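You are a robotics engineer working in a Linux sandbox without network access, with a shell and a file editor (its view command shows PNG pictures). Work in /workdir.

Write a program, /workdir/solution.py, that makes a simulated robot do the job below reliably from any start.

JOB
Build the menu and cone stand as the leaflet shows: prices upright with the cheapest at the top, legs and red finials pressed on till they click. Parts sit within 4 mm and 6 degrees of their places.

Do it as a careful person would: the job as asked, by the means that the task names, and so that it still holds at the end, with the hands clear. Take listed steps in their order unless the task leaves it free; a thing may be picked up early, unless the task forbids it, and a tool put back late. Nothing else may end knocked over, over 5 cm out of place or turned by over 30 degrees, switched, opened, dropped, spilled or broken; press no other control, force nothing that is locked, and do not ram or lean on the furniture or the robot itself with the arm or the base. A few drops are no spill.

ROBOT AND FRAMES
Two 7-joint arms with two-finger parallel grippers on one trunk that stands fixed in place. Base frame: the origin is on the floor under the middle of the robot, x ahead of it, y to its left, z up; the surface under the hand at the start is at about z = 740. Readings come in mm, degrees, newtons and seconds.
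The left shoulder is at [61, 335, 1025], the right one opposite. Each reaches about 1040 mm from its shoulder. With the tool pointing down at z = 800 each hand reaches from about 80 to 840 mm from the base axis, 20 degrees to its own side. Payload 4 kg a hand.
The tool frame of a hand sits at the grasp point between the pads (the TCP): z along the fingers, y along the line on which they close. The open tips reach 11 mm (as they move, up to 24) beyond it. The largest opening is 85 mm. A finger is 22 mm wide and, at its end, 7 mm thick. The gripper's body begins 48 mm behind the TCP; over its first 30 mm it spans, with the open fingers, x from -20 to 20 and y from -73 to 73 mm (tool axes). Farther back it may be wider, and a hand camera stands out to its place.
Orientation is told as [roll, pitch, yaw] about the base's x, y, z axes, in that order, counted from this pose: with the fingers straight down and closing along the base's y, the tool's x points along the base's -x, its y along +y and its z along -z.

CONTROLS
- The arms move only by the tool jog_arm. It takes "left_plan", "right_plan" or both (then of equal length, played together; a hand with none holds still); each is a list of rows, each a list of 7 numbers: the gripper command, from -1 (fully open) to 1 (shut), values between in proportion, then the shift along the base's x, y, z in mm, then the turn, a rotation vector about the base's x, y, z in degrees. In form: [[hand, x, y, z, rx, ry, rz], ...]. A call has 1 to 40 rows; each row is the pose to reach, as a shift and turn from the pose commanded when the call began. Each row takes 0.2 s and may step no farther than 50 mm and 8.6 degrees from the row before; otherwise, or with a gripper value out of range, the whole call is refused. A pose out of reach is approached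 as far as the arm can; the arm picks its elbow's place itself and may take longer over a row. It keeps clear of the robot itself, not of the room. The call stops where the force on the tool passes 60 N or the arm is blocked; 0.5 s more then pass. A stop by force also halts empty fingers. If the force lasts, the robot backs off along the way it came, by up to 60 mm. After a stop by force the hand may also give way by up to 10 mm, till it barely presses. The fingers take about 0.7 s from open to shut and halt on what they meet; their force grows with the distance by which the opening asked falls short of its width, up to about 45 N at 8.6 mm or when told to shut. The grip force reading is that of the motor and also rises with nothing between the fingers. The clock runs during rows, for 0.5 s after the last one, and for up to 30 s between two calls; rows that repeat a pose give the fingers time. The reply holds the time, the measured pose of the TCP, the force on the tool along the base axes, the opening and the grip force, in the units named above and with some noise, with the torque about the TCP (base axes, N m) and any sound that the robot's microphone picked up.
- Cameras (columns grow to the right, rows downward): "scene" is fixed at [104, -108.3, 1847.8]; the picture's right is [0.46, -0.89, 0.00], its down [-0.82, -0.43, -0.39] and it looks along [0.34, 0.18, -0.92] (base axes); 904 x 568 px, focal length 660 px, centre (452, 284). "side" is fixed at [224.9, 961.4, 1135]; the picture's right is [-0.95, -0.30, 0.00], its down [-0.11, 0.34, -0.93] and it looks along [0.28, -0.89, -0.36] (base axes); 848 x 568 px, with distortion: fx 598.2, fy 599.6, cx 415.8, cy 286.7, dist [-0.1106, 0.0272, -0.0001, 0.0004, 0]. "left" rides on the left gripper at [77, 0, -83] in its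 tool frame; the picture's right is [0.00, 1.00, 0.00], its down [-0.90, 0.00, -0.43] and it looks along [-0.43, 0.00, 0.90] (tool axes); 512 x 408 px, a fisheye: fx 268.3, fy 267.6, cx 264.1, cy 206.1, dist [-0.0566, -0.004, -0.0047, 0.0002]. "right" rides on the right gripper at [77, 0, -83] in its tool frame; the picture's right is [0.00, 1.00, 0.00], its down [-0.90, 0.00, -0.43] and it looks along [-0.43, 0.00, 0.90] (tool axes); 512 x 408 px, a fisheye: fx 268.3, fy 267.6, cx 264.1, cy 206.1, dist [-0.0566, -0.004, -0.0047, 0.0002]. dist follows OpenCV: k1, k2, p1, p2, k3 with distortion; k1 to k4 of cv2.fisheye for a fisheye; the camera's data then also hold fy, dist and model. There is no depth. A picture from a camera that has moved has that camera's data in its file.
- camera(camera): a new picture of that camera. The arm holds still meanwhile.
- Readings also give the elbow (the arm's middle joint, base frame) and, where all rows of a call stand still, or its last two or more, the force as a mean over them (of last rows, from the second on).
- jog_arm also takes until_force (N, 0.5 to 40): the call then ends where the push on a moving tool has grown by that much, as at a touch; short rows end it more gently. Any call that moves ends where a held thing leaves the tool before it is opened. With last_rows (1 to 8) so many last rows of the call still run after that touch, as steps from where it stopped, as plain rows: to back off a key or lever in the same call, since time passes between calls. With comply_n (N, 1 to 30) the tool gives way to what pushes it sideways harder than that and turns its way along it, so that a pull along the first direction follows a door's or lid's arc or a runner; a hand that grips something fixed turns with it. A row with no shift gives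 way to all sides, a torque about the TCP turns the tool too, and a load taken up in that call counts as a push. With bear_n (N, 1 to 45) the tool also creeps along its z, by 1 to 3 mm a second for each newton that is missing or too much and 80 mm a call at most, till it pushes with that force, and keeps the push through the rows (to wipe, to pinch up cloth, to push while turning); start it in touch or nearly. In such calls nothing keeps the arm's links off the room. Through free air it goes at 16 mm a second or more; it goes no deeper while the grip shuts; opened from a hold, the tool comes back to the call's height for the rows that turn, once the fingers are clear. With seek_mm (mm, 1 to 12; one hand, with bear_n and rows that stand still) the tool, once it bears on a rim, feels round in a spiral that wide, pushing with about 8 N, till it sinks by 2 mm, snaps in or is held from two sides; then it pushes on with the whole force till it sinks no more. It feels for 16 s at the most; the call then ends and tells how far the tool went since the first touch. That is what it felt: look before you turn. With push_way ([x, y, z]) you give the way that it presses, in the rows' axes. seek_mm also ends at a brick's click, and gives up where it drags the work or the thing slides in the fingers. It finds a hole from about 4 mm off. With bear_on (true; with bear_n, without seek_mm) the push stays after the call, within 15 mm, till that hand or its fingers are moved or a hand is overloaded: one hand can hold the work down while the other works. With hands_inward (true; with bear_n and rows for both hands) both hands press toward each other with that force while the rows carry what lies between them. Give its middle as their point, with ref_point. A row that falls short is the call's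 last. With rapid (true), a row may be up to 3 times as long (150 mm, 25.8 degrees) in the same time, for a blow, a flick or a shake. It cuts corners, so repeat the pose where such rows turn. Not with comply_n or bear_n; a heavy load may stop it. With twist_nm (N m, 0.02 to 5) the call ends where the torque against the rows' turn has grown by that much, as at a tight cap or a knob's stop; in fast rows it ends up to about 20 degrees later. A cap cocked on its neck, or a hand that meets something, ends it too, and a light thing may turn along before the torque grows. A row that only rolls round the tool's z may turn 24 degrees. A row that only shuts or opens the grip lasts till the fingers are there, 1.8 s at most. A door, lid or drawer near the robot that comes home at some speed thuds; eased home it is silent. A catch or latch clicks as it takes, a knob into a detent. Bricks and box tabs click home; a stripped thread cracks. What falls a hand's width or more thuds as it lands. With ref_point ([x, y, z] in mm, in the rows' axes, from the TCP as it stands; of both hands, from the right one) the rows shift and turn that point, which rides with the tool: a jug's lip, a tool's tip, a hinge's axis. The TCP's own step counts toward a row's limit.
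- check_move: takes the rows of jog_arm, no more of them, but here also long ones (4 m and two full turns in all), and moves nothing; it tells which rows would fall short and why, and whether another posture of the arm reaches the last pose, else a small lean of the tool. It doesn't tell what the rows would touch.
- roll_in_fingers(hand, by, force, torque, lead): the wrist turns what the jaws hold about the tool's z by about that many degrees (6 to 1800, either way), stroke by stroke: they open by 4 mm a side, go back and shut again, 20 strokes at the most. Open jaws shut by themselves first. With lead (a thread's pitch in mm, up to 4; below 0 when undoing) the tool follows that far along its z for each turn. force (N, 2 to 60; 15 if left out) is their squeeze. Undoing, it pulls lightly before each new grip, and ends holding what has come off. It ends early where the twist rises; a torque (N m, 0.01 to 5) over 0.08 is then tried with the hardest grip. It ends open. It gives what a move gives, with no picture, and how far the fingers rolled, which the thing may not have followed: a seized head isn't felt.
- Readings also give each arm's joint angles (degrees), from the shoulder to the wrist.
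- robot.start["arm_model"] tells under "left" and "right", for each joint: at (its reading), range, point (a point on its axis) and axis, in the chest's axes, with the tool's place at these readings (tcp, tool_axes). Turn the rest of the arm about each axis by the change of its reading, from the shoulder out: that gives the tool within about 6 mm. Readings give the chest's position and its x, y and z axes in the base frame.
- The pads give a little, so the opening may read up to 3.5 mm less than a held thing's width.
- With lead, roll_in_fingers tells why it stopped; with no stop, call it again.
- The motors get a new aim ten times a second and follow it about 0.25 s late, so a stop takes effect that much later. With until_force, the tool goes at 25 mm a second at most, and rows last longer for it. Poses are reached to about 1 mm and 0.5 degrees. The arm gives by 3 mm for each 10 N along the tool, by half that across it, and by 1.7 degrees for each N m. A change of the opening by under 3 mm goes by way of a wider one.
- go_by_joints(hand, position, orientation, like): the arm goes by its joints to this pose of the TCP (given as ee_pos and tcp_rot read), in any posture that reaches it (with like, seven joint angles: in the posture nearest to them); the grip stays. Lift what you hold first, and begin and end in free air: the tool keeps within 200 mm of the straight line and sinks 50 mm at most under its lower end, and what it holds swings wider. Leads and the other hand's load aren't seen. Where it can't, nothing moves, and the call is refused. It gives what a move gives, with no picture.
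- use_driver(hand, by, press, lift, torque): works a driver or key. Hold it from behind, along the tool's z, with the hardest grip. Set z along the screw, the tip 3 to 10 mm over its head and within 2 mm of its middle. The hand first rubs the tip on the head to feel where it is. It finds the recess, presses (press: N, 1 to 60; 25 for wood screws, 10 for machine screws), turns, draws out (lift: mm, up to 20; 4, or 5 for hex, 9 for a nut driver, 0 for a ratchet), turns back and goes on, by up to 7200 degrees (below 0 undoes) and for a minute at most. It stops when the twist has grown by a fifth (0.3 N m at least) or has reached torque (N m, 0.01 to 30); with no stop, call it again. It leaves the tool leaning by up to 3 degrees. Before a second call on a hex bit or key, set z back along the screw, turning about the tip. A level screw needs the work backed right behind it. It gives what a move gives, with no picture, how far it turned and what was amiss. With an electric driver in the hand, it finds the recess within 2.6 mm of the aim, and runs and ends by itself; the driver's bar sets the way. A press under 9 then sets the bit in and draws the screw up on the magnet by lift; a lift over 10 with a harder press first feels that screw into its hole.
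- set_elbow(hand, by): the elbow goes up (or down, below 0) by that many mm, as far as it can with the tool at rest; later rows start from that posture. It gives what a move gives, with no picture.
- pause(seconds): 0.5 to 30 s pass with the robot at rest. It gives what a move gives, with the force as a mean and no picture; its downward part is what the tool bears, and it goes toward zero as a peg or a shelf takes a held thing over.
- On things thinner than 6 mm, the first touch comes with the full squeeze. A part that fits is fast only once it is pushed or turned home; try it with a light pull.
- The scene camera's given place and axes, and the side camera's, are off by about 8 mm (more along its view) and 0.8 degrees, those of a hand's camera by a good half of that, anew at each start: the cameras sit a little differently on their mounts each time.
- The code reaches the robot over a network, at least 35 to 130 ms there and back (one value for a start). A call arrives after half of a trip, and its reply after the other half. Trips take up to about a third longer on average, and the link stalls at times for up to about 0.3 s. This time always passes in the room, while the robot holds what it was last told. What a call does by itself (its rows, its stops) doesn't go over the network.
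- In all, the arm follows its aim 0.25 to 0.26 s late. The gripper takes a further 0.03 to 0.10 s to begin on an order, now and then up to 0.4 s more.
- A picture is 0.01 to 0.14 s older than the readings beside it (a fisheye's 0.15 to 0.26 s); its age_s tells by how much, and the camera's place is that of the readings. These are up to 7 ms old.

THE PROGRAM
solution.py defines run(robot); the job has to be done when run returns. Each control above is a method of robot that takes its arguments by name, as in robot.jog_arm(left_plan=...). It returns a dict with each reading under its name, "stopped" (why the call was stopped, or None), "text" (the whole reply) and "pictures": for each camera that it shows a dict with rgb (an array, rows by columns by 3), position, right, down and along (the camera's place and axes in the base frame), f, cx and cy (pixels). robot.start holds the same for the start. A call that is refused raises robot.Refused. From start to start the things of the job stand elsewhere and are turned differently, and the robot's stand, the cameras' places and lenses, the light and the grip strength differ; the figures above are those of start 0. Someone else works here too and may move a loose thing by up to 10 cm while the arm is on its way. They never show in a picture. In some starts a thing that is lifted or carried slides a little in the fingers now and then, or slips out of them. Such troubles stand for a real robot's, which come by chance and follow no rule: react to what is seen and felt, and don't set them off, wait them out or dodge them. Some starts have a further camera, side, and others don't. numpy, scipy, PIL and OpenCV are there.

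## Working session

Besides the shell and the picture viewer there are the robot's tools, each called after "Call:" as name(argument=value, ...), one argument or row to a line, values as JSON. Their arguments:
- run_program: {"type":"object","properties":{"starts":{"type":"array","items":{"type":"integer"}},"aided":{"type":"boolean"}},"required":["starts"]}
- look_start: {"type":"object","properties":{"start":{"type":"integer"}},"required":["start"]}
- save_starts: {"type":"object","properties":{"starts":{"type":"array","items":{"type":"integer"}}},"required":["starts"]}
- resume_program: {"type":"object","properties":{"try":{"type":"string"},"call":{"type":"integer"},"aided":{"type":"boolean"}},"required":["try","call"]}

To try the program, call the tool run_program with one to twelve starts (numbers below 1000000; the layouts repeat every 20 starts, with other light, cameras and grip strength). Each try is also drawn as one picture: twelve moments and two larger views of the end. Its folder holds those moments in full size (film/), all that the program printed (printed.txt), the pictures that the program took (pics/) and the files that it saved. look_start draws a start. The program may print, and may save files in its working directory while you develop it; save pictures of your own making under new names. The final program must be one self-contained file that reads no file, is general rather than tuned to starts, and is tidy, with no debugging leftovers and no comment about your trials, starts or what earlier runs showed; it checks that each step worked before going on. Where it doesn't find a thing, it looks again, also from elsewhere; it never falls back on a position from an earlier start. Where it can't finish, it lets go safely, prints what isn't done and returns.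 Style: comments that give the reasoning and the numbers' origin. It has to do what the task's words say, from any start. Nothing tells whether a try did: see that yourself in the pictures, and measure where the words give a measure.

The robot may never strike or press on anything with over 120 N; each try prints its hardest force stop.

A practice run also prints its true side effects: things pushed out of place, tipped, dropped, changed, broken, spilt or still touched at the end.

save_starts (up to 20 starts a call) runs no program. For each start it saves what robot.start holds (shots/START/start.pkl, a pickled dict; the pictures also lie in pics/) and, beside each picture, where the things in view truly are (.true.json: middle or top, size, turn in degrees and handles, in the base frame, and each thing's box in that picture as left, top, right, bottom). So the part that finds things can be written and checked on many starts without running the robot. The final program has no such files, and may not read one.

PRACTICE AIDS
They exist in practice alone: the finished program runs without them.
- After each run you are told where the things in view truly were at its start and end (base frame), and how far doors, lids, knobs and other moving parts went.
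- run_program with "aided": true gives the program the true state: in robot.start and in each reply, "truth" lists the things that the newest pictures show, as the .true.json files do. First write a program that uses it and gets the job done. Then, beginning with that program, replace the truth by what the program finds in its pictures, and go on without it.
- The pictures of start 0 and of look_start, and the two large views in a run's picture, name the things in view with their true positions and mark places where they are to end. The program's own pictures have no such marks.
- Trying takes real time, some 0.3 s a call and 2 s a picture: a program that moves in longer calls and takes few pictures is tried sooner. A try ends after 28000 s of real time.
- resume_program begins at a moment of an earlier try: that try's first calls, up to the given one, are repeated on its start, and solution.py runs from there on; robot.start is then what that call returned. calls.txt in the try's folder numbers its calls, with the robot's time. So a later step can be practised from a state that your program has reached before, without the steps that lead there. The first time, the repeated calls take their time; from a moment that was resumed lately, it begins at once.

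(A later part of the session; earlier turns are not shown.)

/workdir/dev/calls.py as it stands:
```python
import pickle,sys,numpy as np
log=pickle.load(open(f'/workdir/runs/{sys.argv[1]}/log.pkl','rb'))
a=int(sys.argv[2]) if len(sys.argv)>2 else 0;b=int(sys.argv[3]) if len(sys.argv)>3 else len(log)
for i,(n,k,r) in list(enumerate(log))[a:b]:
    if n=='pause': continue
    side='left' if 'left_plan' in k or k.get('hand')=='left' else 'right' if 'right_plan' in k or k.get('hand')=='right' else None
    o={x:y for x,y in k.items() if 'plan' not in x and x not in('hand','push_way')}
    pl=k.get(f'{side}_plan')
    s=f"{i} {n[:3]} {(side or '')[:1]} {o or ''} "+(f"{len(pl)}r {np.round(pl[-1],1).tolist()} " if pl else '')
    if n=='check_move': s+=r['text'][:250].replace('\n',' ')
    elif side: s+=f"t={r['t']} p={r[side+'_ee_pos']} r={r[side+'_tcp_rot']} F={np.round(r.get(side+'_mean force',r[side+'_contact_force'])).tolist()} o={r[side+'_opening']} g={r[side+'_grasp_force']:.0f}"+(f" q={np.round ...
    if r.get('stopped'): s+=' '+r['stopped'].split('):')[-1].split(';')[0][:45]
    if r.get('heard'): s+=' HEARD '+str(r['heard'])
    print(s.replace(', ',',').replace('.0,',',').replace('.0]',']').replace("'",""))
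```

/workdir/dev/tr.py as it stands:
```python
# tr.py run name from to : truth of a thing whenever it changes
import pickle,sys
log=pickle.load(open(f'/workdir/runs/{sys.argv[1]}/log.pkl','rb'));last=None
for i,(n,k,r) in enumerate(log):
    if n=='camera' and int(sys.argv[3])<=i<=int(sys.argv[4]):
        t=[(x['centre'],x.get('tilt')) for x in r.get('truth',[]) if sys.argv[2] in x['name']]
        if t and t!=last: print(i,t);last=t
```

```bash
cd /workdir; python3 dev/calls.py 017_start90 596 665 | cut -c1-170
```

```text
596 che r  10r [0.4,-2.2,36.3,-129.6,-21.1,-71.7,164] every row is in reach
597 jog r  28r [0.4,-2.2,36.3,-39.6,-21.1,-71.7,164] t=1035.6 p=[557.3,20,930.7] r=[14.3,30.5,-87.7] F=[0,-1,-1] o=26.1 g=0
598 set r {by: 19.931861735247367} t=1037.4 p=[557.3,20.2,931] r=[14.2,30.5,-87.8] F=[-0,-0,-0] o=26.1 g=0
600 cam  {camera: right} 
601 jog r  4r [0.4,1.7,8.5,-55,0.1,-0.2,0.3] t=1040.0 p=[557.2,29.4,875.5] r=[14.5,30.8,-87.1] F=[0,0,-1] o=26.1 g=0
603 cam  {camera: right} 
604 jog r  2r [0.4,1.5,-1.2,-5.4,-0.2,-0,-0.4] t=1042.2 p=[560,28.6,871.3] r=[14.5,30.8,-87.6] F=[1,0,-1] o=26.1 g=0
605 jog r {until_force: 6} 14r [0.4,0,0,-30.5,0,0,0] t=1045.6 p=[560.2,28.4,840.4] r=[14.5,30.8,-87.6] F=[0,-0,-1] o=26.1 g=0
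606 jog r  3r [1,0,0,0,0,0,0] t=1047.0 p=[559.2,28.7,840.7] r=[14,30.7,-87.7] F=[-1,1,2] o=13.2 g=27
607 jog r  7r [1,0,0,90,0,0,0] t=1048.9 p=[560.1,27,929.8] r=[13.8,29.9,-87.8] F=[-1,-2,-9] o=12.6 g=27
609 cam  {camera: right} 
610 che r  6r [1,-131.7,-40.1,217,59.5,94.8,-37.5] every row is in reach
611 jog r  18r [1,-131.7,-40.1,217,59.5,94.8,-37.5] t=1054.5 p=[428.8,-16,1145] r=[-94.9,-3.9,179] F=[0,0,-1] o=12.6 g=27
612 set r {by: 18.19190049113331} t=1055.9 p=[428.7,-14.8,1144.7] r=[-94.9,-3.9,179.1] F=[0,0,0] o=12.6 g=27
614 cam  {camera: right} 
615 jog l  3r [0.4,0,0,0,0,0,0] t=1059.3 p=[334.7,520.6,1079.3] r=[0.2,-0.1,-144.9] F=[-0,0,-0] o=26.4 g=0
616 che l  9r [0.4,32,-475.9,74.6,-27.8,104.7,112.9] every row is in reach
617 jog l  24r [0.4,33.1,-421.1,79.3,-27.8,104.7,112.9] t=1064.8 p=[367.3,98.6,1158.8] r=[-85.2,4.4,-1] F=[-0,-0,0] o=26.4 g=0
619 cam  {camera: left} 
620 jog l  6r [0.4,-0.7,-54.1,-4.5,0.1,-0.2,0.2] t=1067.8 p=[368.5,45.2,1153.8] r=[-84.9,4,-0.6] F=[0,-0,-1] o=26.4 g=0
622 cam  {camera: left} 
623 jog l  2r [0.4,2.1,-5.6,-2.2,-0,4.3,0.8] t=1070.1 p=[370.2,40.2,1151.7] r=[-85,8,0.4] F=[-0,-0,-0] o=26.4 g=0
624 jog l {until_force: 4} 14r [0.4,0.1,-30.1,-2.7,0,0,0] t=1073.5 p=[369.1,9.7,1149.2] r=[-84.9,8,0.4] F=[0,0,0] o=26.4 g=0
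625 jog l  3r [1,0,0,0,0,0,0] t=1075.1 p=[369.8,9.2,1151.7] r=[-85.5,7.4,0.2] F=[1,-1,3] o=12.4 g=26
626 jog r  3r [0.4,0,0,0,0,0,0] t=1077.0 p=[428.7,-14.7,1143.7] r=[-94.8,-4,179.1] F=[-0,0,-1] o=26.7 g=0
627 jog r  7r [0.4,-1.9,-89.7,-7.5,0,0,0] t=1079.0 p=[427.1,-103.5,1140] r=[-94.8,-4,179] F=[0,-0,0] o=26.7 g=0
628 che r  5r [0.4,-97.1,-416.5,-60,-91.9,26.6,-22.5] every row is in reach
629 jog r  16r [0.4,-97.1,-416.5,-60,-91.9,26.6,-22.5] t=1083.0 p=[330.2,-518.9,1082.1] r=[-0.1,-0.3,145.1] F=[-1,1,-1] o=26.7 g=0
630 che l  7r [1,187.4,219.1,-382.6,83,-30.3,-57.5] every row is in reach
631 jog l  20r [1,187.4,219.1,-292.6,83,-30.3,-57.5] t=1089.9 p=[555.3,227.7,857.7] r=[0.8,15.9,-48.8] F=[-0,-0,0] o=11.7 g=27
632 set l {by: 22.891677795762234} t=1091.4 p=[555.1,228.1,857.3] r=[0.8,15.9,-48.9] F=[-0,-1,-0] o=11.7 g=27
634 cam  {camera: left} 
635 jog l  4r [1,1.9,-0.2,-62.8,-0.2,0.6,0.5] t=1094.4 p=[557.8,229.2,797.5] r=[0.3,16.4,-48.4] F=[1,-1,4] o=11.7 g=27
636 jog l {until_force: 3} 16r [1,0,0,-36,0,0,0] t=1097.9 p=[559.2,227.5,766.6] r=[0.3,16.2,-48.4] F=[-0,-1,0] o=11.7 g=27  the force on the tool changed by as much as 
637 jog l  3r [0.4,0,0,0,0,0,0] t=1099.3 p=[558.8,228.3,766.4] r=[0.3,16.2,-48.5] F=[0,0,0] o=26.0 g=0
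638 jog l  7r [0.4,0,0,90,0,0,0] t=1101.3 p=[557.9,228.2,855.7] r=[0.3,16.2,-48.5] F=[-0,0,-1] o=26.0 g=0
640 cam  {camera: left} 
641 che l  1r [0.4,2.9,-1.7,-86.1,-0.3,0.1,-0.3] every row is in reach
642 jog l  1r [0.4,2.9,-1.7,3.9,-0.3,0.1,-0.3] t=1106.4 p=[560.6,227.1,859.9] r=[-0.2,16.1,-48.6] F=[-1,2,0] o=26.0 g=0
644 cam  {camera: left} 
645 jog l  4r [0.4,0.2,-0.2,-55.5,0.1,-0.2,-0.3] t=1109.0 p=[560.6,226.4,806.3] r=[-0.2,16.1,-49.1] F=[0,0,1] o=26.0 g=0
647 cam  {camera: left} 
648 jog l  2r [0.4,0.6,0,-7.1,0.1,-0.2,0.2] t=1111.2 p=[562,226.6,799] r=[-0.2,15.7,-49.1] F=[-1,-0,-0] o=26.0 g=0
649 jog l {until_force: 6} 14r [0.4,0,0,-29.5,0,0,0] t=1114.6 p=[561.9,225.8,769.7] r=[-0.2,15.7,-49.1] F=[0,-0,-0] o=26.0 g=0
650 jog l  3r [1,0,0,0,0,0,0] t=1116.0 p=[561.9,225.8,769.7] r=[-0.2,15.7,-49.1] F=[-0,0,0] o=12.0 g=27
651 jog l  7r [1,0,0,90,0,0,0] t=1118.0 p=[562.5,227,859.4] r=[-0.1,15.7,-49.1] F=[-0,0,0] o=12.0 g=28
653 cam  {camera: left} 
654 che l  14r [1,0.2,-248.3,-13.8,-0.9,0.8,-222.5] every row is in reach
655 jog l  40r [1,0.2,-248.3,174.9,-0.9,0.8,-222.5] t=1128.7 p=[562.7,-22.2,1033.8] r=[0.4,15.4,88.7] F=[-0,0,-0] o=12.0 g=26
657 cam  {camera: left} 
658 che l  6r [1,27.5,212.2,-264.5,0.3,-0.3,40.2] every row is in reach
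659 jog l  17r [1,27.5,212.2,-174.5,0.3,-0.3,40.2] t=1136.1 p=[590.4,190.4,857.8] r=[-0.3,15,128.9] F=[-1,0,-2] o=12.0 g=26
661 cam  {camera: left} 
662 jog l  4r [1,-0.4,-0.6,-63.8,-0.3,0.2,-0] t=1138.7 p=[588.5,190.4,794.6] r=[0.2,15.1,128.9] F=[-0,-0,1] o=12.0 g=27
663 jog l {until_force: 3} 16r [1,0,0,-36,0,0,0] t=1142.0 p=[589.6,190.1,770.2] r=[0.1,15.4,129] F=[-0,-0,0] o=12.0 g=27  the force on the tool changed by as much as 
664 jog l  3r [0.4,0,0,0,0,0,0] t=1143.3 p=[589,190.7,770.3] r=[0.2,14.9,129.1] F=[0,0,0] o=26.2 g=0
```

```bash
cd /workdir; cat src/40_search.py
```

```text
# ======================================================================
# Finding parts that lie on the table
# ======================================================================

def resting(height, vector=(0, 0, 0)):
    return pose((0, 0, height), turn(vector))


CONE_SLOPE = math.degrees(math.atan((CONE_RADII[1] - CONE_RADII[0]) / CONE_LENGTH))

# The ways a part can lie on the table; the first is how the kit is laid out.
RESTS = {
    "leaflet": [resting(4.6, (0, 30, 0))],
    "foot": [resting(0)],
    "post": [resting(15, (0, -90, 0)) @ yawed((0, 0, 0), roll) for roll in (0, 90, 180, 270)],
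    "slat": [resting(0), resting(6, (90, 0, 0))],
    "top rail": [resting(0), resting(15, (90, 0, 0)), resting(18.2, (103.7, 0, 0))],
    "cone rail": [resting(0)],
    "trough": [resting(0), resting(16.6, (180, 0, 0))],
    "leg": [resting(0), resting(12, (0, 90, 0))],
    "finial": [resting(0), resting(10.5, (0, 81, 0))],
    "cone": [resting(4.7, (0, 90 - CONE_SLOPE, 0)), resting(CONE_LENGTH, (180, 0, 0))],
}

# Per kind: the shades that it shows, and those that must make up at least that share of it.
LOOKS = {
    "leaflet": (["white"], ["white"], 0.6),
    "foot": (["brown"], ["brown"], 0.9),
    "post": (["beech", "brown"], ["beech"], 0.55),
    "top rail": (["brown", "blue"], ["blue"], 0.2),
    "cone rail": (["beech"], ["beech"], 0.7),
    "trough": (["white"], ["white"], 0.7),
    "leg": (["beech"], ["beech"], 0.7),
    "finial": (["red"], ["red"], 0.5),
    "cone": (["beech", "red", "white", "pink"], ["red", "pink"], 0.1),
}


class Part:
    def __init__(self, kind, shade=None):
        self.kind, self.shade, self.shape = kind, shade, SHAPES[kind]
        self.name = f"{shade} {kind}" if shade else kind
        self.looks = ([shade], [shade], 0.7) if shade else LOOKS[kind]
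        self.T = None           # its pose, None while it is unknown
        self.missed = None      # while it needs a new look: the place around which to look first
        self.seat = None        # its pose in the foot's frame while it stands on the foot
        self.step = None        # the step of the leaflet that it fulfils there
        self.relays = 0         # how often it was put down on its way
        self.clicked = False    # whether it has been heard to click on

    @property
    def boxes(self):
        return Boxes() if self.T is None else self.shape.solid.at(self.T)

    @property
    def middle(self):
        return middle_of(self.shape, self.T)

    def lose(self):
        self.missed = self.middle * [1, 1, 0] + TABLE_Z * UP
        self.T = self.seat = self.step = None


def middle_of(shape, T):
    solid = shape.solid
    return carry(T, ((solid.centres + solid.halves).max(0) + (solid.centres - solid.halves).min(0)) / 2)


def on_table(part, T, others, spread_mm=8.0, spread_deg=5.0):
    """A guess that may slide and spin on the table."""
    return Guess(part.shape, T, pose(middle_of(part.shape, T)),
                 [spread_mm, spread_mm, 0.05, 0.02, 0.02, spread_deg], others)


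class TopView:
    """The pictures' shades laid over each other on level planes, seen from straight above."""

    CELL = 3.0

    def __init__(self, views):
        self.views = views
        self.masks = [view.clear() for view in views]
        self.grid = np.stack(np.meshgrid(np.arange(130, 1090, self.CELL), np.arange(-760, 680, self.CELL)), -1)
        self.planes, self.scores = {}, {}

    def plane(self, height):
        """The shades' weighted means over the pictures, and the most cloth that any of them shows."""
        height = 12 * round(height / 12)
        if height not in self.planes:
            points = np.dstack([self.grid, np.full(self.grid.shape[:2], TABLE_Z + height)]).reshape(-1, 3)
            sums, total = np.zeros((len(points), len(SHADES)), np.float32), np.full(len(points), 1e-4, np.float32)
            cloth = np.zeros(len(points), np.float32)
            for view, mask in zip(self.views, self.masks):
                sight = view.T[:3, 3] - points
                # Steep, near views are sharpest and show least of the parts' sides.
                weight = (sight[:, 2].clip(1) ** 2 / np.einsum("ni,ni->n", sight, sight)) ** 3
                cells = np.flatnonzero(weight > 0.01)
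                pixels = view.project(points[cells])
                seen = view.inside(pixels, mask)
                cells, (u, v) = cells[seen], np.rint(pixels[seen]).astype(int).T
                weight = np.float32(weight[cells] * (view.focal[0] / sight[cells, 2]) ** 2)
                sums[cells] += weight[:, None] * view.shades[v, u]
                total[cells] += weight
                cloth[cells] = np.maximum(cloth[cells], view.shades[v, u, 0] / 255)
            size = self.grid.shape[:2]
            self.planes[height] = np.uint8(sums / total[:, None]).reshape(*size, -1), cloth.reshape(size)
        return self.planes[height]

    def shadow(self, boxes):
        """The boxes seen from above, as a mask."""
        mask = np.zeros(self.grid.shape[:2], np.uint8)
        signs = np.array(list(itertools.product((-1, 1), repeat=3)))
        for centre, axes, half in zip(boxes.centres, boxes.axes, boxes.halves):
            corners = ((centre + (signs * half) @ axes.T)[:, :2] - self.grid[0, 0]) / self.CELL
            cv2.fillConvexPoly(mask, cv2.convexHull(np.rint(corners * 16).astype(np.int32)), 1, shift=4)
        return mask

    def score(self, part, solid):
        """For each cell, how well these boxes fit there (the part's shades within their shadow,
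        cloth around it), and at what yaw."""
        shades, main, share = part.looks
        plane, cloth = self.plane(np.percentile(solid.skin(6)[:, 2], 62))
        body, main = (plane[..., shade_numbers(names)].sum(2, dtype=np.float32) / 255 for names in (shades, main))
        layers = body, main / share, cloth * (1 - 0.5 * body)
        centre = np.array(body.shape[::-1]) // 2
        mask = self.shadow(solid.grown(-1.2).at(pose((*self.grid[centre[1], centre[0]], 0))))
        ring = cv2.dilate(mask, np.ones((9, 9), np.uint8)) - cv2.dilate(mask, np.ones((3, 3), np.uint8))
        inner, outer = (np.argwhere(m)[:, ::-1] - centre for m in (mask, ring))
        inner, outer = (p[np.random.default_rng(0).permutation(len(p))[:70]] for p in (inner, outer))
        radius = int(np.linalg.norm(outer, axis=1).max()) + 2
        width = int(2 * cv2.distanceTransform(mask, cv2.DIST_L2, 3).max()) | 1
        likely = ((cv2.blur(body, (width, width)) > 0.3) & (cv2.blur(layers[1], (radius, radius)) > 0.03)
                  & (cv2.blur(cloth, (2 * radius, 2 * radius)) > 0.25))
        rows, columns = np.nonzero(likely)
        layers = [np.pad(layer, radius) for layer in layers]
        stride = layers[0].shape[1]
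        cells = ((rows + radius) * stride + columns + radius)[:, None]
        # The leaflet faces the robot; of the other shadows only a cone's tells its ends apart.
        yaws = np.arange(*{"leaflet": (-60, 60), "cone": (0, 360)}.get(part.kind, (0, 180)), min(150 / radius, 30))
        marks = []
        for yaw in yaws:
            within, around = (cells + np.rint(p @ turn([0, 0, yaw])[:2, :2].T).astype(int) @ [1, stride]
                              for p in (inner, outer))
            marks.append(layers[0].take(within).mean(1) * np.minimum(layers[1].take(within).mean(1), 1)
                         * layers[2].take(around).mean(1))
        best, best_yaw = np.zeros_like(body), np.zeros_like(body)
        best[rows, columns], best_yaw[rows, columns] = np.max(marks, 0), yaws[np.argmax(marks, 0)]
        return best, best_yaw

    def candidates(self, part, rest, taken, count):
        """The likeliest poses of the part lying that way, outside the boxes that are taken."""
        # Of the leaflet only the lowest strip lies near one level plane.
        solid = Boxes.spanning((0, 3, -210, 210, 0, 45)) if part.kind == "leaflet" else part.shape.solid
        rest = shifted(rest, -solid.at(rest).skin(6).mean(0) * [1, 1, 0])
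        key = part.name, rest.tobytes()
        if key not in self.scores:
            self.scores[key] = self.score(part, solid.at(rest))
        best, best_yaw = self.scores[key]
        best = best * (1 - self.shadow(taken))
        found = []
        while len(found) < count and best.max() > max([0.12] + [0.5 * score for score, _ in found]):
            row, column = np.unravel_index(best.argmax(), best.shape)
            T = yawed((*self.grid[row, column], TABLE_Z), best_yaw[row, column]) @ rest
            found.append((float(best[row, column]), T))
            best *= 1 - self.shadow(solid.grown(8).at(T))
            best[row, column] = 0
        return found


def likeness(part, T, views, others):
    """The share of the part's visible faces that the pictures show in the part's shades."""
    shape = part.shape
    points = carry(T, shape.core.skin(7))
    values = []
    for view in views:
        pixels, seen = view.shows(points, Boxes.union([others, shape.core.grown(-0.5).at(T)]))
        u, v = np.rint(pixels[seen]).astype(int).T
        values.append(view.shades[v, u][:, shade_numbers(part.looks[0])].sum(1) / 255)
    values = np.concatenate(values)
    return float(values.sum() / (len(values) + 1))


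def nearest_views(views, place, count):
    """The pictures that show that place largest."""
    def size(view):
        sight = view.T[:3, 3] - place
        return view.shows(place + np.array([[0, 0, 0], [40, 40, 0], [-40, -40, 0], [40, -40, 0], [-40, 40, 0]]))[
            1].mean() * view.focal[0] / np.linalg.norm(sight) * unit(sight)[2]
    return sorted(views, key=size, reverse=True)[:count]


def search(part, top, others, rests):
    """The pose that fits the part best, clear of the other things, and a mark for it (0..1)."""
    best, best_mark = None, 0.0
    for score, T in sorted((c for rest in rests for c in top.candidates(part, rest, others, 6)), key=lambda c: -c[0]):
        if score * 0.8 < best_mark:
            break
        middle = middle_of(part.shape, T)
        views = nearest_views(top.views, middle, 3)
        # The shadow hardly tells the ends of these apart, nor to 4 mm where a post ends; their edges do.
        flips = (0, 180) if part.kind in ("foot", "post", "leg") else (0,)
        slides = (-4, 0, 4) if part.kind == "post" else (0,)
        rough = part.kind == "leaflet"
        guesses = [on_table(part, turned(T, flip * UP, middle) @ pose(slide * Z), others, *((25, 8) if rough else ()))
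                   for flip in flips for slide in slides]
        fit(guesses, views, blur=9 if rough else 3)
        guess = max(guesses, key=lambda guess: guess.support * guess.firmness ** 0.5)
        if len(flips) > 1 and score > .4: note("  flip", part.name, [max(f"s{g.support:.2f} f{g.firmness:.2f}" for g in gs) for gs in (guesses[:len(slides)], guesses[len(slides):])])  # dev
        mark = score * guess.support * likeness(part, guess.T, views, others)
        if mark > best_mark:
            best, best_mark = guess.T, mark
    return best, best_mark


# ----------------------------------------------------------------------
# Parts that have fallen or been moved
# ----------------------------------------------------------------------

def afloat(part, T, others, spread_mm, spread_deg):
    """A guess that may shift and turn every way."""
    return Guess(part.shape, T, pose(middle_of(part.shape, T)), [spread_mm] * 3 + [spread_deg] * 3, others)


def long_axis(kind):
    return Z if kind in ("post", "leg", "finial", "cone") else X


def on_cloth(table, points, margin):
    """Which points lie over the cloth, whose outline is `table`, at least that far within its edge."""
    sides = unit(np.roll(table, -1, 0) - table)
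    inward = sides[:, ::-1] * [-1, 1]
    return (points[:, :2] @ inward.T - (table * inward).sum(1)).min(1) > margin


class Traces:
    """Where the pictures show a part's shades and no known thing accounts for them."""

    def __init__(self, part, views, known, table):
        self.views, self.table, self.maps = views, table, []
        # Lying on its side, the top rail shows the white letters of its sign.
        own = np.isin(list(SHADES), part.looks[0] + ["white"] * (part.kind == "top rail"))
        # Seen against a thing, its own shades tell nothing; against the leaflet's pictures, any shade tells little.
        things = [(thing.boxes, ~np.isin(list(SHADES), thing.looks[0]) * (0.4 if thing.kind == "leaflet" else 1))
                  for thing in known]
        for view in views:
            shades = view.shades[::2, ::2] / np.float32(255) * view.usable[::2, ::2, None]
            eye, rays = view.T[:3, 3], view.rays(2 * np.indices(shades.shape[:2])[::-1].transpose(1, 2, 0))
            depth = (TABLE_Z - eye[2]) / np.minimum(rays[:, 2], -1e-3)
            ground = eye + depth[:, None] * rays
            # Beyond the cloth the floor shows, which may pass for any shade.
            telling = np.outer(on_cloth(table, ground, 0), own * 1.0)
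            for boxes, weights in things + [(view.hand, 0), (TRUNK, 0)]:
                reach = boxes.grown(2.5).depths(eye, rays)
                telling[np.isfinite(reach)] *= weights
                depth = np.minimum(depth, reach)
            votes = (shades * telling.reshape(shades.shape)).sum(2) - shades[..., ~own].sum(2)
            self.maps.append((votes, depth.reshape(votes.shape)))
        body = part.shape.core.grown(-1.5).skin(5)
        for x, y, _, r in part.shape.holes:
            body = body[np.hypot(body[:, 0] - x, body[:, 1] - y) > r + 1]
        self.middle = middle_of(part.shape, np.eye(4))
        self.body = np.random.default_rng(0).permutation(body)[:70] - self.middle

    def votes(self, points):
        """For each point: the pictures that speak for the part being there, less those against."""
        total = np.zeros(points.shape[:-1], np.float32)
        for view, (votes, depth) in zip(self.views, self.maps):
            u, v = np.moveaxis(np.rint(view.project(points) / 2).astype(int), -1, 0)
            u, v = u.clip(0, votes.shape[1] - 1), v.clip(0, votes.shape[0] - 1)
            total += votes[v, u] * (np.linalg.norm(points - view.T[:3, 3], axis=-1) < depth[v, u])
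        return total

    def scores(self, middles, axes):
        return self.votes(middles[:, None] + self.body @ axes.swapaxes(1, 2)).mean(1)

    def score(self, T):
        return float(self.scores(carry(T, self.middle)[None], T[None, :3, :3])[0])

    def best(self, place, radius, dice):
        """The pose with the most votes around that place, up to the stand's height, by breeding random ones."""
        ticks = np.arange(-radius, radius, 8.0)
        grid = np.stack(np.meshgrid(place[0] + ticks, place[1] + ticks), -1).reshape(-1, 2)
        grid = grid[on_cloth(self.table, grid, -20)]
        seeds = []
        for z in TABLE_Z + np.arange(5, 260, 8):
            points = np.c_[grid, np.full(len(grid), z)]
            votes = self.votes(points)
            seeds.append(np.c_[points, votes][votes > 0.5])
        seeds = np.concatenate(seeds)
        if not len(seeds):
            return None
        odds = seeds[:, 3] ** 4
        middles = seeds[dice.choice(len(seeds), 6000, p=odds / odds.sum()), :3]
        return self.breed(middles, Rotation.from_quat(dice.normal(size=(6000, 4))).as_matrix(), 1, 60, dice)

    def best_lying(self, place, rest, dice):
        """The same near that place, among the poses that `rest` gives when it is slid and spun."""
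        middles = np.c_[place[:2] + dice.uniform(-60, 60, (1500, 2)), np.full(1500, carry(rest, self.middle)[2])]
        axes = turn(dice.uniform(0, 360, (1500, 1)) * UP) @ rest[:3, :3]
        return self.breed(middles, axes, np.array([1, 1, 0, 0, 0, 1]), 8, dice)

    def breed(self, middles, axes, freedom, parents, dice):
        for size in np.geomspace(14, 1.2, 12):
            kept = np.repeat(np.argsort(-self.scores(middles, axes))[:parents], 20)
            steps = size * freedom * dice.normal(size=(len(kept), 6)) * dice.random((len(kept), 1))
            middles, axes = middles[kept] + steps[:, :3], turn(steps[:, 3:]) @ axes[kept]
        i = self.scores(middles, axes).argmax()
        return pose(middles[i] - axes[i] @ self.middle, axes[i])


def is_shown(part, guess, views):
    """Whether the pictures show the part where it was fitted. Glare and shadow can cost it half its shades."""
    return guess.sure and guess.evidence > 0 and likeness(part, guess.T, views, guess.others) > 0.35


def in_seat(part, T, views, others):
    """The part as fitted in its seat at T. A cone can lean in its hole by up to 17 degrees, about its waist."""
    if part.kind == "cone":
        waist = T @ pose(CONE_WAIST * Z)
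        leans = [0 * UP] + [size * level(azimuth + 2 * size) for size in (7, 14) for azimuth in range(0, 360, 60)]
        guesses = [Guess(part.shape, turned(T, lean, waist[:3, 3]), waist, [0.7, 0.7, 0.7, 4, 4, 0.1], others)
                   for lean in leans]
    else:
        guesses = [Guess(part.shape, T, T, [1.5, 1.5, 1.5, 1, 1, 1.5], others)]
    fit(guesses, views, 4)
    return max(guesses, key=lambda guess: guess.support * math.sqrt(guess.firmness))


def settle(part, rough, traces, others, seats, dice):
    """From a rough pose, the exact one: flat on the table or on what lies there, leaning, or in one of these seats.

    Shades tell the middle and the long axis; which end is which, and which face is up, only the edges do.
    """
    middle, axis = middle_of(part.shape, rough), rough[:3, :3] @ long_axis(part.kind)
    below = [others.depths(middle + radius * level(yaw), -UP[None])[0] for radius in (0, 20, 40) for yaw in (0, 90, 180, 270)]
    floors = {TABLE_Z} | {round(middle[2] - depth) for depth in below if 3 < depth < 70}
    # A free pose always fits a little better than a flat one, so it has to be clearly better.
    tries = [(afloat(part, T, others, 3, 3), 1.0) for T in seats] + [(afloat(part, rough, others, 5, 8), 0.8)]
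    for rest in RESTS[part.kind]:
        for floor in floors:
            flat = traces.best_lying(middle, shifted(rest, floor * UP), dice)
            tries += [(on_table(part, turned(flat, yaw * UP, middle_of(part.shape, flat)), others), 1.0) for yaw in (0, 180)]
        for sign in (1, -1):
            flat = yawed((0, 0, 0), heading(sign * axis) - heading(rest[:3, :3] @ long_axis(part.kind))) @ rest
            flat_axis = flat[:3, :3] @ long_axis(part.kind)
            leaning = pose(axes=turn(unit(np.cross(flat_axis, sign * axis)) * angle_between(flat_axis, sign * axis))) @ flat
            tries.append((afloat(part, shifted(leaning, middle - middle_of(part.shape, leaning)), others, 5, 5), 0.8))
    views = nearest_views(traces.views, middle, 5)
    for _ in range(2):
        tries = [(guess, weight) for guess, weight in tries if traces.score(guess.T) > 0.25 * traces.score(rough)]
        marks = []
        for guess, weight in tries:
            fit([guess], views, 5)
            marks.append(is_shown(part, guess, views) * weight * guess.evidence * math.sqrt(guess.firmness)
                         * max(traces.score(guess.T), 0))
            note("  try", weight, middle_of(part.shape, guess.T), guess.T[2, :3], f"f{guess.firmness:.2f} s{guess.support:.2f} n{guess.count} v{traces.score(guess.T):.1f} m{marks[-1]:.0f}")  # dev
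        if max(marks, default=0) > 0:
            return tries[np.argmax(marks)][0].T
        # An end that lies on a thing of the part's own shade leaves its place along its length in doubt.
        best = sorted((guess for guess, _ in tries), key=lambda guess: -guess.support)[:3]
        tries = [(afloat(part, guess.T @ pose(along * long_axis(part.kind)), others, 5, 5), 1.0)
                 for guess in best for along in (-20, -10, 10, 20)]
    return None


# Both faces of a slat bear a name, of this length in mm, and a price.
LABELS = {"pink": ("JAMBON", 80, "4,50"), "brown": ("NOISETTE", 93, "4,00"), "purple": ("MYRTILLE", 94, "3,50"),
          "orange": ("MIEL", 44, "3,00"), "yellow": ("CITRON", 69, "2,50"), "white": ("SUCRE", 63, "2,00")}


def lettering(shade):
    """The ink on a slat's face, from x = -88 to 88 at 2 px a mm; a C does for the euro sign."""
    name, length, price = LABELS[shade]
    face = np.zeros((2 * int(SLAT_HEIGHT), 352), np.float32)
    for text, left, width, height in ((name, -82, length, 13.5), (price + " C", 38, 43, 12.5)):
        ink = cv2.putText(np.zeros((90, 600), np.uint8), text, (10, 60), cv2.FONT_HERSHEY_SIMPLEX, 2, 255, 7)
        x, y, w, h = cv2.boundingRect(ink)
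        face[9:9 + int(2 * height), 2 * (88 + left):2 * (88 + left + width)] = cv2.resize(
            ink[y:y + h, x:x + w], (2 * width, int(2 * height)), interpolation=cv2.INTER_AREA)
    return cv2.GaussianBlur(face, (0, 0), 1.6)


def legibility(part, T, views, others):
    """How well the pictures match the lettering of a slat at T: as that pose says, and upside down."""
    face = lettering(part.shade)
    rows, columns = (np.indices(face.shape) + 0.5) / 2
    inner = abs(rows - SLAT_HEIGHT / 2) < 8.5
    total, weights = np.zeros(2), 1e-9
    for view in views:
        eye = carry(inverse(T), view.T[:3, 3])
        side = np.sign(eye[1])
        points = carry(T, np.stack([side * (88 - columns), side * 6 + 0 * rows, SLAT_HEIGHT - rows], -1)[inner])
        pixels, seen = view.shows(points, others)
        if seen.mean() > 0.4 and abs(unit(eye)[1]) > 0.15:
            u, v = np.rint(pixels[seen]).astype(int).T
            light = view.tones[v, u, 0]
            ink = light if part.shade in ("brown", "purple") else -light
            weight = seen.sum() * (eye[1] / (eye @ eye)) ** 2        # as the pixels on the letters
            total += [weight * np.corrcoef(ink, f[inner][seen])[0, 1] for f in (face, face[::-1, ::-1])]
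            weights += weight
    return total / weights


def groove_marks(T, views, others):
    """For the four sides of a post at T, from its +x on: above 0 if the pictures show the groove there, below if not.

    Along its side, and as a notch in the post's top, the groove shows a third to three quarters
    darker than its margins. A plain side is even to within a fifth.
    """
    blocked = Boxes.union([others, SHAPES["post"].core.grown(-0.3).at(T)])
    stations = [(15, z, X, 7) for z in range(55, 170, 12)] + [(x, POST_TOP, Z, 3) for x in (10, 12)]
    sums, areas = np.zeros(4), np.zeros(4)
    for side, view, (x, z, normal, length) in itertools.product(range(4), views, stations):
        face = T @ yawed((0, 0, 0), 90 * side)
        points = carry(face, [(x, y, z) for y in (-11, 0, 11)])
        sight = view.T[:3, 3] - points[1]
        facing = unit(sight) @ face[:3, :3] @ normal
        pixels, seen = view.shows(points, blocked)
        if facing > 0.25 and seen.all():
            left, middle, right = cv2.remap(view.tones[..., 0], *np.float32(pixels).T[:, None], cv2.INTER_LINEAR)[0]
            area = 14 * length * facing * min(1, 250 ** 2 / (sight @ sight))
            sums[side] += area * (np.clip(1 - middle / (min(left, right) + 1), 0, 1) - 0.27)
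            areas[side] += area
    return sums / (areas + 40)      # a glimpse of a few square mm tells little


def hole_direction(centre, views, others):
    """Which way a finial's hole points from its centre.

    The hole is a near-black disc of 9 mm. Where it faces away, the outline still tells: the ball
    runs out to a flat ring of 14.6 mm around the hole, which stands 1.7 mm proud of the sphere.
    """
    count = 2000
    height = np.linspace(-1, 1, count)
    spiral = 2.39996 * np.arange(count)     # the golden angle spreads them evenly
    ways = np.c_[np.sqrt(1 - height ** 2)[:, None] * np.c_[np.cos(spiral), np.sin(spiral)], height]
    across = unit(np.cross(ways, [0.3, 0.9, 0.1]))
    disc = 12.2 * ways[:, None] + 2.6 * np.stack([0 * ways, across, -across, np.cross(ways, across), np.cross(across, ways)], 1)
    phi = np.linspace(0, 2 * np.pi, 40, endpoint=False)
    waves = np.c_[np.ones(len(phi)), np.cos(phi), np.sin(phi)]
    marks = np.zeros(count)
    for view in views:
        sight = view.T[:3, 3] - centre
        u = unit(np.cross(sight, [0.3, 0.9, 0.1]))
        out = waves[:, 1:] @ [u, np.cross(unit(sight), u)]
        pixels, seen = view.shows(centre + 13.3 * out, others)
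        if seen.mean() < 0.8:
            continue
        outward = view.project(centre + 14.3 * out) - pixels
        scale = np.linalg.norm(outward, axis=1)         # px a mm
        offsets, strengths = view.edges_across(pixels, unit(outward), math.ceil(2.5 * scale.mean()))
        along = ways @ out.T
        off = 13.3 + offsets[:, 0] / scale - np.maximum(12.8, 12.5 * along + 7.3 * np.sqrt(1 - along ** 2))
        # A shift or a swelling of the whole outline comes from the camera, not from the shape.
        off -= off.clip(-2, 2) @ waves @ np.linalg.pinv(waves)
        outline = (seen * strengths[:, 0] * np.exp(-0.5 * (off / 0.45) ** 2)).mean(1)
        red = view.rgb[..., 0].astype(np.float32)
        body, hole = (cv2.remap(red, *np.float32(view.project(centre + points)).transpose(2, 0, 1), cv2.INTER_LINEAR)
                      for points in (7 * out[None], disc))
        facing = (ways @ unit(sight) - 0.1).clip(0, 0.5)
        marks += scale.mean() ** 2 * (outline + 3 * facing * (0.55 - hole.mean(1) / np.median(body)))
    return ways[marks.argmax()]
```

```bash
cd /workdir; cat src/60_arm.py
```

```text
# ======================================================================
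# Moving an arm
# ======================================================================

class Setback(Exception):
    """Something did not work as planned; the caller looks again and tries anew."""

    weight = 1


class Missing(Setback):
    """A search of the whole table found nothing, which another one will hardly change."""

    weight = 3


CAMERA = pose((77, 0, -82.5), turn([0, -25.5, 0]))    # on the tool, with z along its view


def paced(way, step_mm, step_deg, ease=0.4):
    """Poses along a way's straight pieces, at most a step apart, gathering and losing speed by `ease` a row."""
    ends = np.cumsum([0] + [max(d / step_mm, a / step_deg, 1e-6) for d, a in map(gap, way, way[1:])])
    speeds = np.zeros(0)
    while speeds.sum() < ends[-1]:
        rising = np.arange(1, len(speeds) + 2)
        speeds = np.minimum(1, ease * np.minimum(rising, rising[::-1]))
    marks = np.interp(np.cumsum(speeds) / speeds.sum() * ends[-1], ends, np.arange(len(way)))
    pieces = np.minimum(marks.astype(int), len(way) - 2)
    return [between(way[i], way[i + 1], mark - i) for i, mark in zip(pieces, marks)]


class Arm:
    def __init__(self, robot, side):
        start = robot.start
        self.robot, self.side = robot, side
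        self.chain = Chain(start["arm_model"][side], pose(start["chest position"], np.array(start["chest axes"]).T))
        self.mount = Mount(6, 0.6)
        self.asked = 85.0       # the opening last asked for
        self.load = None        # the part in the fingers
        self.gripped = None     # the opening at which they hold it
        self.hold = None        # its pose in the tool frame
        self.taken = None       # the same as it was grasped, which single pictures cannot better much
        self.slid = False       # whether it has slid since, which leaves its height in doubt
        self.sounds = collections.Counter()     # how often its microphone has heard each
        self.read(start)

    def read(self, reply):
        side = self.side
        self.T = pose(reply[f"{side}_ee_pos"],
                      Rotation.from_euler("xyz", reply[f"{side}_tcp_rot"], degrees=True).as_matrix() @ TOOL_DOWN)
        self.q = np.array(reply[f"{side}_joint angles"], float)
        self.opening = float(reply[f"{side}_opening"])
        self.force = np.array(reply.get(f"{side}_mean force", reply[f"{side}_contact_force"]), float)
        self.torque = np.array(reply[f"{side}_torque"], float)
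        self.sounds.update(str(reply.get("heard", "")).split(", "))
        if self.load:
            self.load.T = self.T @ self.hold
            if "left the tool" in str(reply["stopped"]) or self.opening < max(self.gripped - 8, self.asked) + 1:
                part, self.load = self.load, None
                part.lose()
                raise Setback(f"the {part.name} has slipped out of the fingers")
        return reply

    @property
    def boxes(self):
        """The arm and its hand, as something the other arm has to keep clear of."""
        return Boxes.union([hand_boxes(self.opening).at(self.T), link_boxes(self.chain.forward(self.q[None])[1][0])])

    # -- single calls ---------------------------------------------------

    def plan(self, poses):
        """Rows are counted from the measured pose, so the arm's small errors never add up."""
        grip = float(np.clip(1 - self.asked / 42.5, -1, 1))
        rows, spin = [], np.zeros(3)
        for T in poses:
            short = turn_of(T[:3, :3] @ self.T[:3, :3].T)
            # Past half a turn the rotation vector has to go on growing, not flip over.
            spin = min((short, short - 360 * unit(short)), key=lambda v: np.linalg.norm(v - spin))
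            rows.append([grip, *(T[:3, 3] - self.T[:3, 3]).tolist(), *spin.tolist()])
        return {f"{self.side}_plan": rows}

    def jog(self, poses, **options):
        return self.read(self.robot.jog_arm(**self.plan(poses), **options))

    def reaches(self, way):
        """Whether the arm's own controller can follow this way from here."""
        try:
            reply = self.robot.check_move(**self.plan(paced([self.T, *way], 110, 22, ease=1)))
        except self.robot.Refused:      # too long to be checked in one go
            return True
        return f"{self.side} hand would fall short" not in reply

    def set_fingers(self, opening):
        self.asked = opening
        self.jog([self.T] * 3)

    def picture(self):
        """The pause outlasts the picture's age, so that it belongs to the pose that is read."""
        self.read(self.robot.pause(seconds=0.5))
        picture = self.robot.camera(camera=self.side)["pictures"][self.side]
        # The camera is placed by the tool's reading, which the moves go by as well.
        picture = {**picture, "position": (self.T @ CAMERA)[:3, 3]}
        return View(picture, self.mount, finger_boxes(self.opening).grown(1).at(self.T))

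    # -- moves ----------------------------------------------------------

    def follow(self, rows):
        while rows:
            chunk, rows = rows[:40], rows[40:]
            reply = self.jog(chunk)
            if not reply["stopped"] and 6 < gap(self.T, chunk[-1])[0] < 20:
                # After a push the robot may still have counted from a pose that it never reached.
                reply = self.jog(paced([self.T, chunk[-1]], 20, 4))
            distance, angle = gap(self.T, chunk[-1])
            if reply["stopped"] or distance > 10 or angle > 5:
                raise Setback(f"the {self.side} arm was held up: {reply['stopped']}")
            if rows:        # the arm is never quite where the last call aimed
                rows[:1] = paced([self.T, rows[0]], 45, 8, ease=1)

    def glide(self, T, step_mm=30):
        """Straight to T through free air."""
        self.follow(paced([self.T, T], step_mm, 6))

    def rise(self, by, step_mm=30):
        self.glide(shifted(self.T, by * UP), step_mm)

    def hover(self, T, by, room):
        """The pose that far above T; at the edge of the reach it leans toward the shoulder."""
        T = shifted(T, by * UP)
        axis = unit(np.cross(UP, self.chain.shoulder - T[:3, 3]))
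        leans = np.array([0, 6, 12, 18, 24])
        tools = np.array([turned(T, lean * axis, T[:3, 3] + 25 * T[:3, 2]) for lean in leans])
        q, strain = self.chain.easiest(tools)
        left = self.clearance(q, room, 12)
        return tools[np.argmin(np.minimum(strain, 20) + leans / 10 + 30 * (left < left[0] - 1))]

    def withdraw(self, straight, by, room):
        """Straight up, and then on to hover."""
        up = shifted(self.T, straight * UP)
        self.follow(paced([self.T, up, self.hover(up, by, room)], 20, 6))

    def get_clear(self, room):
        """Straight up, as far as it takes to have room to travel."""
        rises = np.arange(0, 301, 20)
        q, errors = self.chain.polish(np.tile(self.q, (len(rises), 1)),
                                      np.array([shifted(self.T, by * UP) for by in rises]))
        by = rises[np.where(errors < 2, self.clearance(q, room, 12), -np.inf).argmax()]
        if by:
            self.rise(by, 20)

    def align(self, T, points, tolerance):
        """Bring the tool to T so that these points of its frame err by little, seen from above.

        The joints stick, so a small move comes out up to 1 mm wrong; repeating it adds up the aim.
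        """
        for _ in range(6):
            self.jog(paced([self.T, T], 20, 4) + [T])
            error = np.linalg.norm((carry(self.T, points) - carry(T, points))[:, :2], axis=1).max()
            if error < tolerance:
                break
            tolerance *= 1.15
        return error

    def feel(self, shift, force):
        """Slowly by that shift until the push grows by that force; returns whether it did."""
        rows = paced([self.T, shifted(self.T, shift)], 5 if np.linalg.norm(shift) > 40 else 2.5, 4)
        return bool(self.jog(rows[:40], until_force=force)["stopped"])

    def lower(self, by, force):
        return self.feel(-by * UP, force)

    def clearance(self, q, room, within):
        """For postures (n, 7): the least room left by the arm, the hand and what it holds."""
        T, joints, _ = self.chain.forward(q)
        balls = hand_balls(round(max(self.opening, self.asked)))
        if self.load:
            balls = np.r_[balls, as_balls(carry(self.hold, self.load.shape.skin))]
        balls = np.concatenate([balls_at(T, balls), link_balls(joints)], 1)
        return room.clearance(balls.reshape(-1, 4), within).reshape(len(q), -1).min(1)

    def stopovers(self, q, tool):
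        """Postures above that one, straight up and drawn in toward the shoulder, where the reach is better."""
        inward = unit((self.chain.shoulder - tool[:3, 3]) * [1, 1, 0])
        tools = np.array([shifted(tool, by * (UP + lean * inward)) for by in (70, 160, 280) for lean in (0, 0.7)])
        postures, errors = self.chain.polish(np.tile(q, (len(tools), 1)), tools)
        return postures[(errors < 2) & (postures[:, 3] > 15)]

    def ways(self, T, room, margin):
        """Ways to T, shortest first, as lists of legs. They keep `margin` from the room, except over their ends.

        Turning the joints evenly never passes a joint's end, so it picks the right way
        round for the wrist. Where that is blocked, the way leads over raised postures.
        """
        postures, strain = (a[0] for a in self.chain.postures(T[None]))
        order = np.argsort(strain + abs(postures - self.q).sum(1) / 400)[:2]
        order = order[np.isfinite(strain[order])]
        if not len(order):
            return
        goals, errors = self.chain.polish(postures[order], np.tile(T, (len(order), 1, 1)))
        goals = goals[errors < 2]
        if not len(goals):
            return
        halfway = (self.q + goals[0]) / 2
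        nodes = np.concatenate([[self.q], goals, self.stopovers(self.q, self.T), self.stopovers(goals[0], T),
                                self.stopovers(halfway, self.chain.forward(halfway[None])[0][0])])
        places = self.chain.forward(nodes)[0][:, :3, 3]
        # A leg's length is counted in rows: 44 mm or 7 degrees each, and 3 more to start and stop.
        lengths = 3 + np.maximum(np.linalg.norm(places[:, None] - places, axis=2) / 44,
                                 np.linalg.norm(nodes[:, None] - nodes, axis=2) / 7)
        at_ends = self.clearance(nodes[:2], room, margin)

        @functools.lru_cache(None)
        def leg(i, j):
            q = np.linspace(nodes[i], nodes[j], int(abs(nodes[j] - nodes[i]).max() / 3) + 5)
            tools = self.chain.forward(q)[0]
            aside = np.linalg.norm(tools[:, None, :2, 3] - places[:2, :2], axis=2)
            needed = np.minimum((at_ends + 0.1 * aside).min(1), margin) - 2
            return list(tools) if (self.clearance(q, room, margin) > needed).all() else None

        while True:
            far, before = dijkstra(lengths, indices=0, return_predecessors=True)
            stops = [1 + int(far[1:1 + len(goals)].argmin())]
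            if np.isinf(far[stops[0]]):
                return
            while stops[0]:
                stops.insert(0, int(before[stops[0]]))
            pairs = list(zip(stops, stops[1:]))
            blocked = next((pair for pair in pairs if leg(*pair) is None), None)
            if blocked is None:
                legs = [list(leg(*pair)) for pair in pairs]
                legs[0][0], legs[-1][-1] = self.T, T
                yield legs
                blocked = max(pairs, key=lengths.__getitem__)
            lengths[blocked] = np.inf

    def travel(self, T, room, then=()):
        """To T by a free way, if from there the arm can also reach the poses of `then`."""
        if self.load is None and self.opening > self.asked + 5:     # narrower fingers pass more easily
            self.set_fingers(self.asked)
        for margin in (32, 14):
            for legs in itertools.islice(self.ways(T, room, margin), 3):
                if self.reaches([tool for leg in legs for tool in leg] + list(then)):
                    self.follow([row for leg in legs for row in paced(leg, 44, 7.6)])
                    return self.mind_elbow()
        raise Setback(f"the {self.side} arm finds no way")

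    def mind_elbow(self):
        """Long turns of the wrist swing the elbow out, and left there it winds the shoulder up."""
        elbows = self.chain.forward(np.r_[[self.q], self.chain.easiest(self.T[None])[0]])[1][:, 3]
        if np.linalg.norm(elbows[1] - elbows[0]) > 90 and elbows[1, 2] > elbows[0, 2] + 5:
            try:
                self.read(self.robot.set_elbow(hand=self.side, by=float(elbows[1, 2] - elbows[0, 2])))
            except self.robot.Refused:
                pass

    def vantages(self, place, distance, room, yaws, slants, offset=0):
        """Tool poses from which the camera looks at a place, and what each costs to take up.

        The place shows `offset` degrees from the picture's middle, away from the fingers.
        """
        looks = np.array([turn([0, 0, yaw]) @ turn([0, slant, 0]) @ TOOL_DOWN for yaw in yaws for slant in slants])
        tools = np.array([pose(place - distance * R[:, 2], R @ turn(-offset * Y)) @ inverse(CAMERA) for R in looks])
        q, strain = self.chain.easiest(tools)
        cost = strain + abs(q - self.q).max(1) / 150
        cost[self.clearance(q, room, 32) < 25] = np.inf
        return tools, cost
```

```bash
cd /workdir; grep -n -A8 "== trough" runs/017_start95/notes.txt | cut -c1-150; python3 dev/tr.py 017_start95 trough 0 2000 | tail -12;  python3 dev/tr.py 017_start95 foot 0 2000; for r in runs/01[4-7]_*; do echo -n "$r: "; grep -A6 "== trough install" $r/notes.txt | grep " in \| check " | tail -2 | cut -c1-90 | sed 's/stand.*//; s/  */ /g' | tr '\n' ' '; echo; done
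```

```text
67:[347] == trough install 0.1
68-[381] in True al 0.3 h 2.4 -2.6 2 0 stand ['0.38'] [ 0.4  0.6 -0.7]
69-[385] check [ 1.6 -2.1  1.1 -0.  -0.2  0.1] 0.93 0.95 0.87
70-[386] == cone rail install 0.2
71-[414] in True al 0.4 h 12.2 0.0 2 0 stand ['0.60', '0.00', '0.00'] [ 0.  -0.4 -0. ]
72-[418] check [ 1.2 -0.5  0.1 -0.2 -0.2  0.8] 0.84 0.91 0.67
73-[453]   try 0.8 [294.8 -91.7 756. ] [ 0.7 -0.7  0.2] f0.73 s0.84 n536 v5.4 m979
74-[453]   try 1.0 [294.8 -91.6 756. ] [-1.   0.   0.2] f0.62 s0.81 n532 v5.6 m1091
75-[453]   try 0.8 [294.8 -91.7 756. ] [-1.  -0.   0.2] f0.75 s0.85 n536 v5.5 m1033
7 [([327.0, -426.0, 748.0], 0)]
360 [([327.0, -425.0, 837.0], 0)]
364 [([464.0, -194.0, 837.0], 0)]
367 [([462.0, -190.0, 796.0], 0)]
385 [([465.0, -190.0, 781.0], 5)]
7 [([503.0, -190.0, 763.0], 0)]
runs/014_start60: [665] in True al 0.4 h -0.3 -0.3 5 1  [669] check [-0.6 -0.2 -0.2 0.4 -0.1 -0.2] 0.82 0.9 0.72 
runs/014_start61: [383] in True al 0.8 h -0.1 -0.1 5 1  [387] check [ 0.2 -0.2 -0.1 0.3 -0.1 0. ] 0.81 0.88 0.68 
runs/014_start63: 
runs/014_start64: [626] in True al 0.3 h -0.4 -0.4 4 0  [630] check [-0.6 0. 0. -0.1 -0.2 -0.1] 0.72 0.84 0.69 
runs/014_start66: [535] in True al 0.4 h -0.7 -0.7 4 0  [539] check [-0.4 -0.5 1.1 0. 0.1 -0.4] 0.95 0.94 0.9 
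runs/014_start68: [387] in True al 0.5 h -0.2 -0.2 6 2  [391] check [-0.4 -0.4 -0.3 0.1 0.2 0.1] 0.75 0.85 0.65 
runs/014_start69: 
runs/014_start72: 
runs/014_start74: 
runs/014_start75: 
runs/014_start78: [483] in True al 0.3 h 0.2 0.2 4 0  [487] check [ 0.4 -0.7 -0.3 -0.4 0.1 0.4] 0.85 0.9 0.67 
runs/014_start79: [459] in True al 1.0 h -0.3 -0.3 5 1  [463] check [ 0.3 -0.1 -0.4 0.1 0.1 0.1] 0.86 0.89 0.67 
runs/015_start120: [561] in True al 1.1 h -0.5 -0.5 4 0  [565] check [-0.8 -0.6 -0.3 -0.1 0. 0.1] 0.81 0.9 0.66 
runs/015_start123: [631] in True al 0.4 h 11.1 -0.3 4 0  [635] check [ 0.5 -0.2 -0.5 0.3 -0.1 0.2] 0.88 0.91 0.64 
runs/015_start124: [469] in True al 0.4 h 0.0 0.0 4 0  [473] check [ 0.3 0.6 0.8 -0.1 0. -0. ] 0.94 0.92 0.74 
runs/015_start126: [588] in True al 0.4 h 12.2 -1.0 4 0  [592] check [ 1. 1.2 0.2 -0.3 -0.1 0.8] 0.82 0.9 0.66 
runs/015_start128: [639] check [-0.8 0.8 1.4 -0.1 0.1 -0. ] 0.95 0.95 0.86 [667] in True al 0.9 h 0.9 0.9 4 0  
runs/015_start129: [557] in True al 0.4 h -0.6 -0.6 4 0  [561] check [-0.4 -0.2 0.1 -0.1 -0.1 -0.1] 0.71 0.85 0.65 
runs/015_start132: [549] in True al 0.4 h 5.5 5.5 4 0  [553] check [ 0.1 -0.1 5.9 0.5 -2.4 -0.2] 0.72 0.88 0.67 
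runs/015_start134: [636] in True al 1.2 h 5.4 5.4 4 0  [640] check [-0.5 0.2 5.5 0.1 -2.4 0.3] 0.75 0.87 0.69 
runs/015_start135: [499] in True al 0.2 h 4.8 4.8 4 0  [503] check [ 0.5 0.7 -0.3 -0.2 0.1 0.3] 0.82 0.87 0.68 
runs/015_start136: [661] in True al 0.2 h -0.2 -0.2 4 0  [665] check [ 0.5 0.5 -0. -0.1 0.2 0.2] 0.97 0.95 0.68 
runs/015_start138: [509] in True al 0.6 h 0.2 0.2 4 0  [513] check [-0.1 0.1 -0.5 0.2 0.1 0.2] 0.69 0.83 0.68 
runs/015_start139: [739] in True al 0.7 h -0.4 -0.4 4 0  [743] check [-0.3 -0.1 0.1 0. 0.1 0.1] 0.81 0.85 0.55 
runs/016_start80: [749] in True al 0.3 h -0.1 -0.1 4 0  [753] check [-0.6 -1. 0.2 0.1 0.5 0.1] 0.94 0.94 0.8 
runs/016_start83: 
runs/016_start84: [514] in True al 0.3 h -0.5 -0.5 4 0  [518] check [ 0.3 0.9 0.1 -0.2 -0.8 -0.1] 0.96 0.95 0.85 
runs/016_start86: 
runs/016_start89: 
runs/016_start92: 
runs/017_start81: [429] in True al 0.4 h 11.6 -0.2 2 0  [433] check [ 1.8 -2.3 0.9 0.3 -0.5 1. ] 0.86 0.91 0.68 
runs/017_start85: [382] in True al 0.3 h -0.4 -0.4 2 0  [386] check [-0.1 -0.4 -0.2 0. -0.2 0. ] 0.71 0.85 0.7 
runs/017_start87: [339] in True al 0.5 h -0.5 -0.5 2 0  [343] check [-0.3 -0.6 -0.3 -0.2 0.1 -0.1] 0.77 0.87 0.66 
runs/017_start90: 
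runs/017_start95: [414] in True al 0.4 h 12.2 0.0 2 0  [418] check [ 1.2 -0.5 0.1 -0.2 -0.2 0.8] 0.84 0.91 0.67 
```

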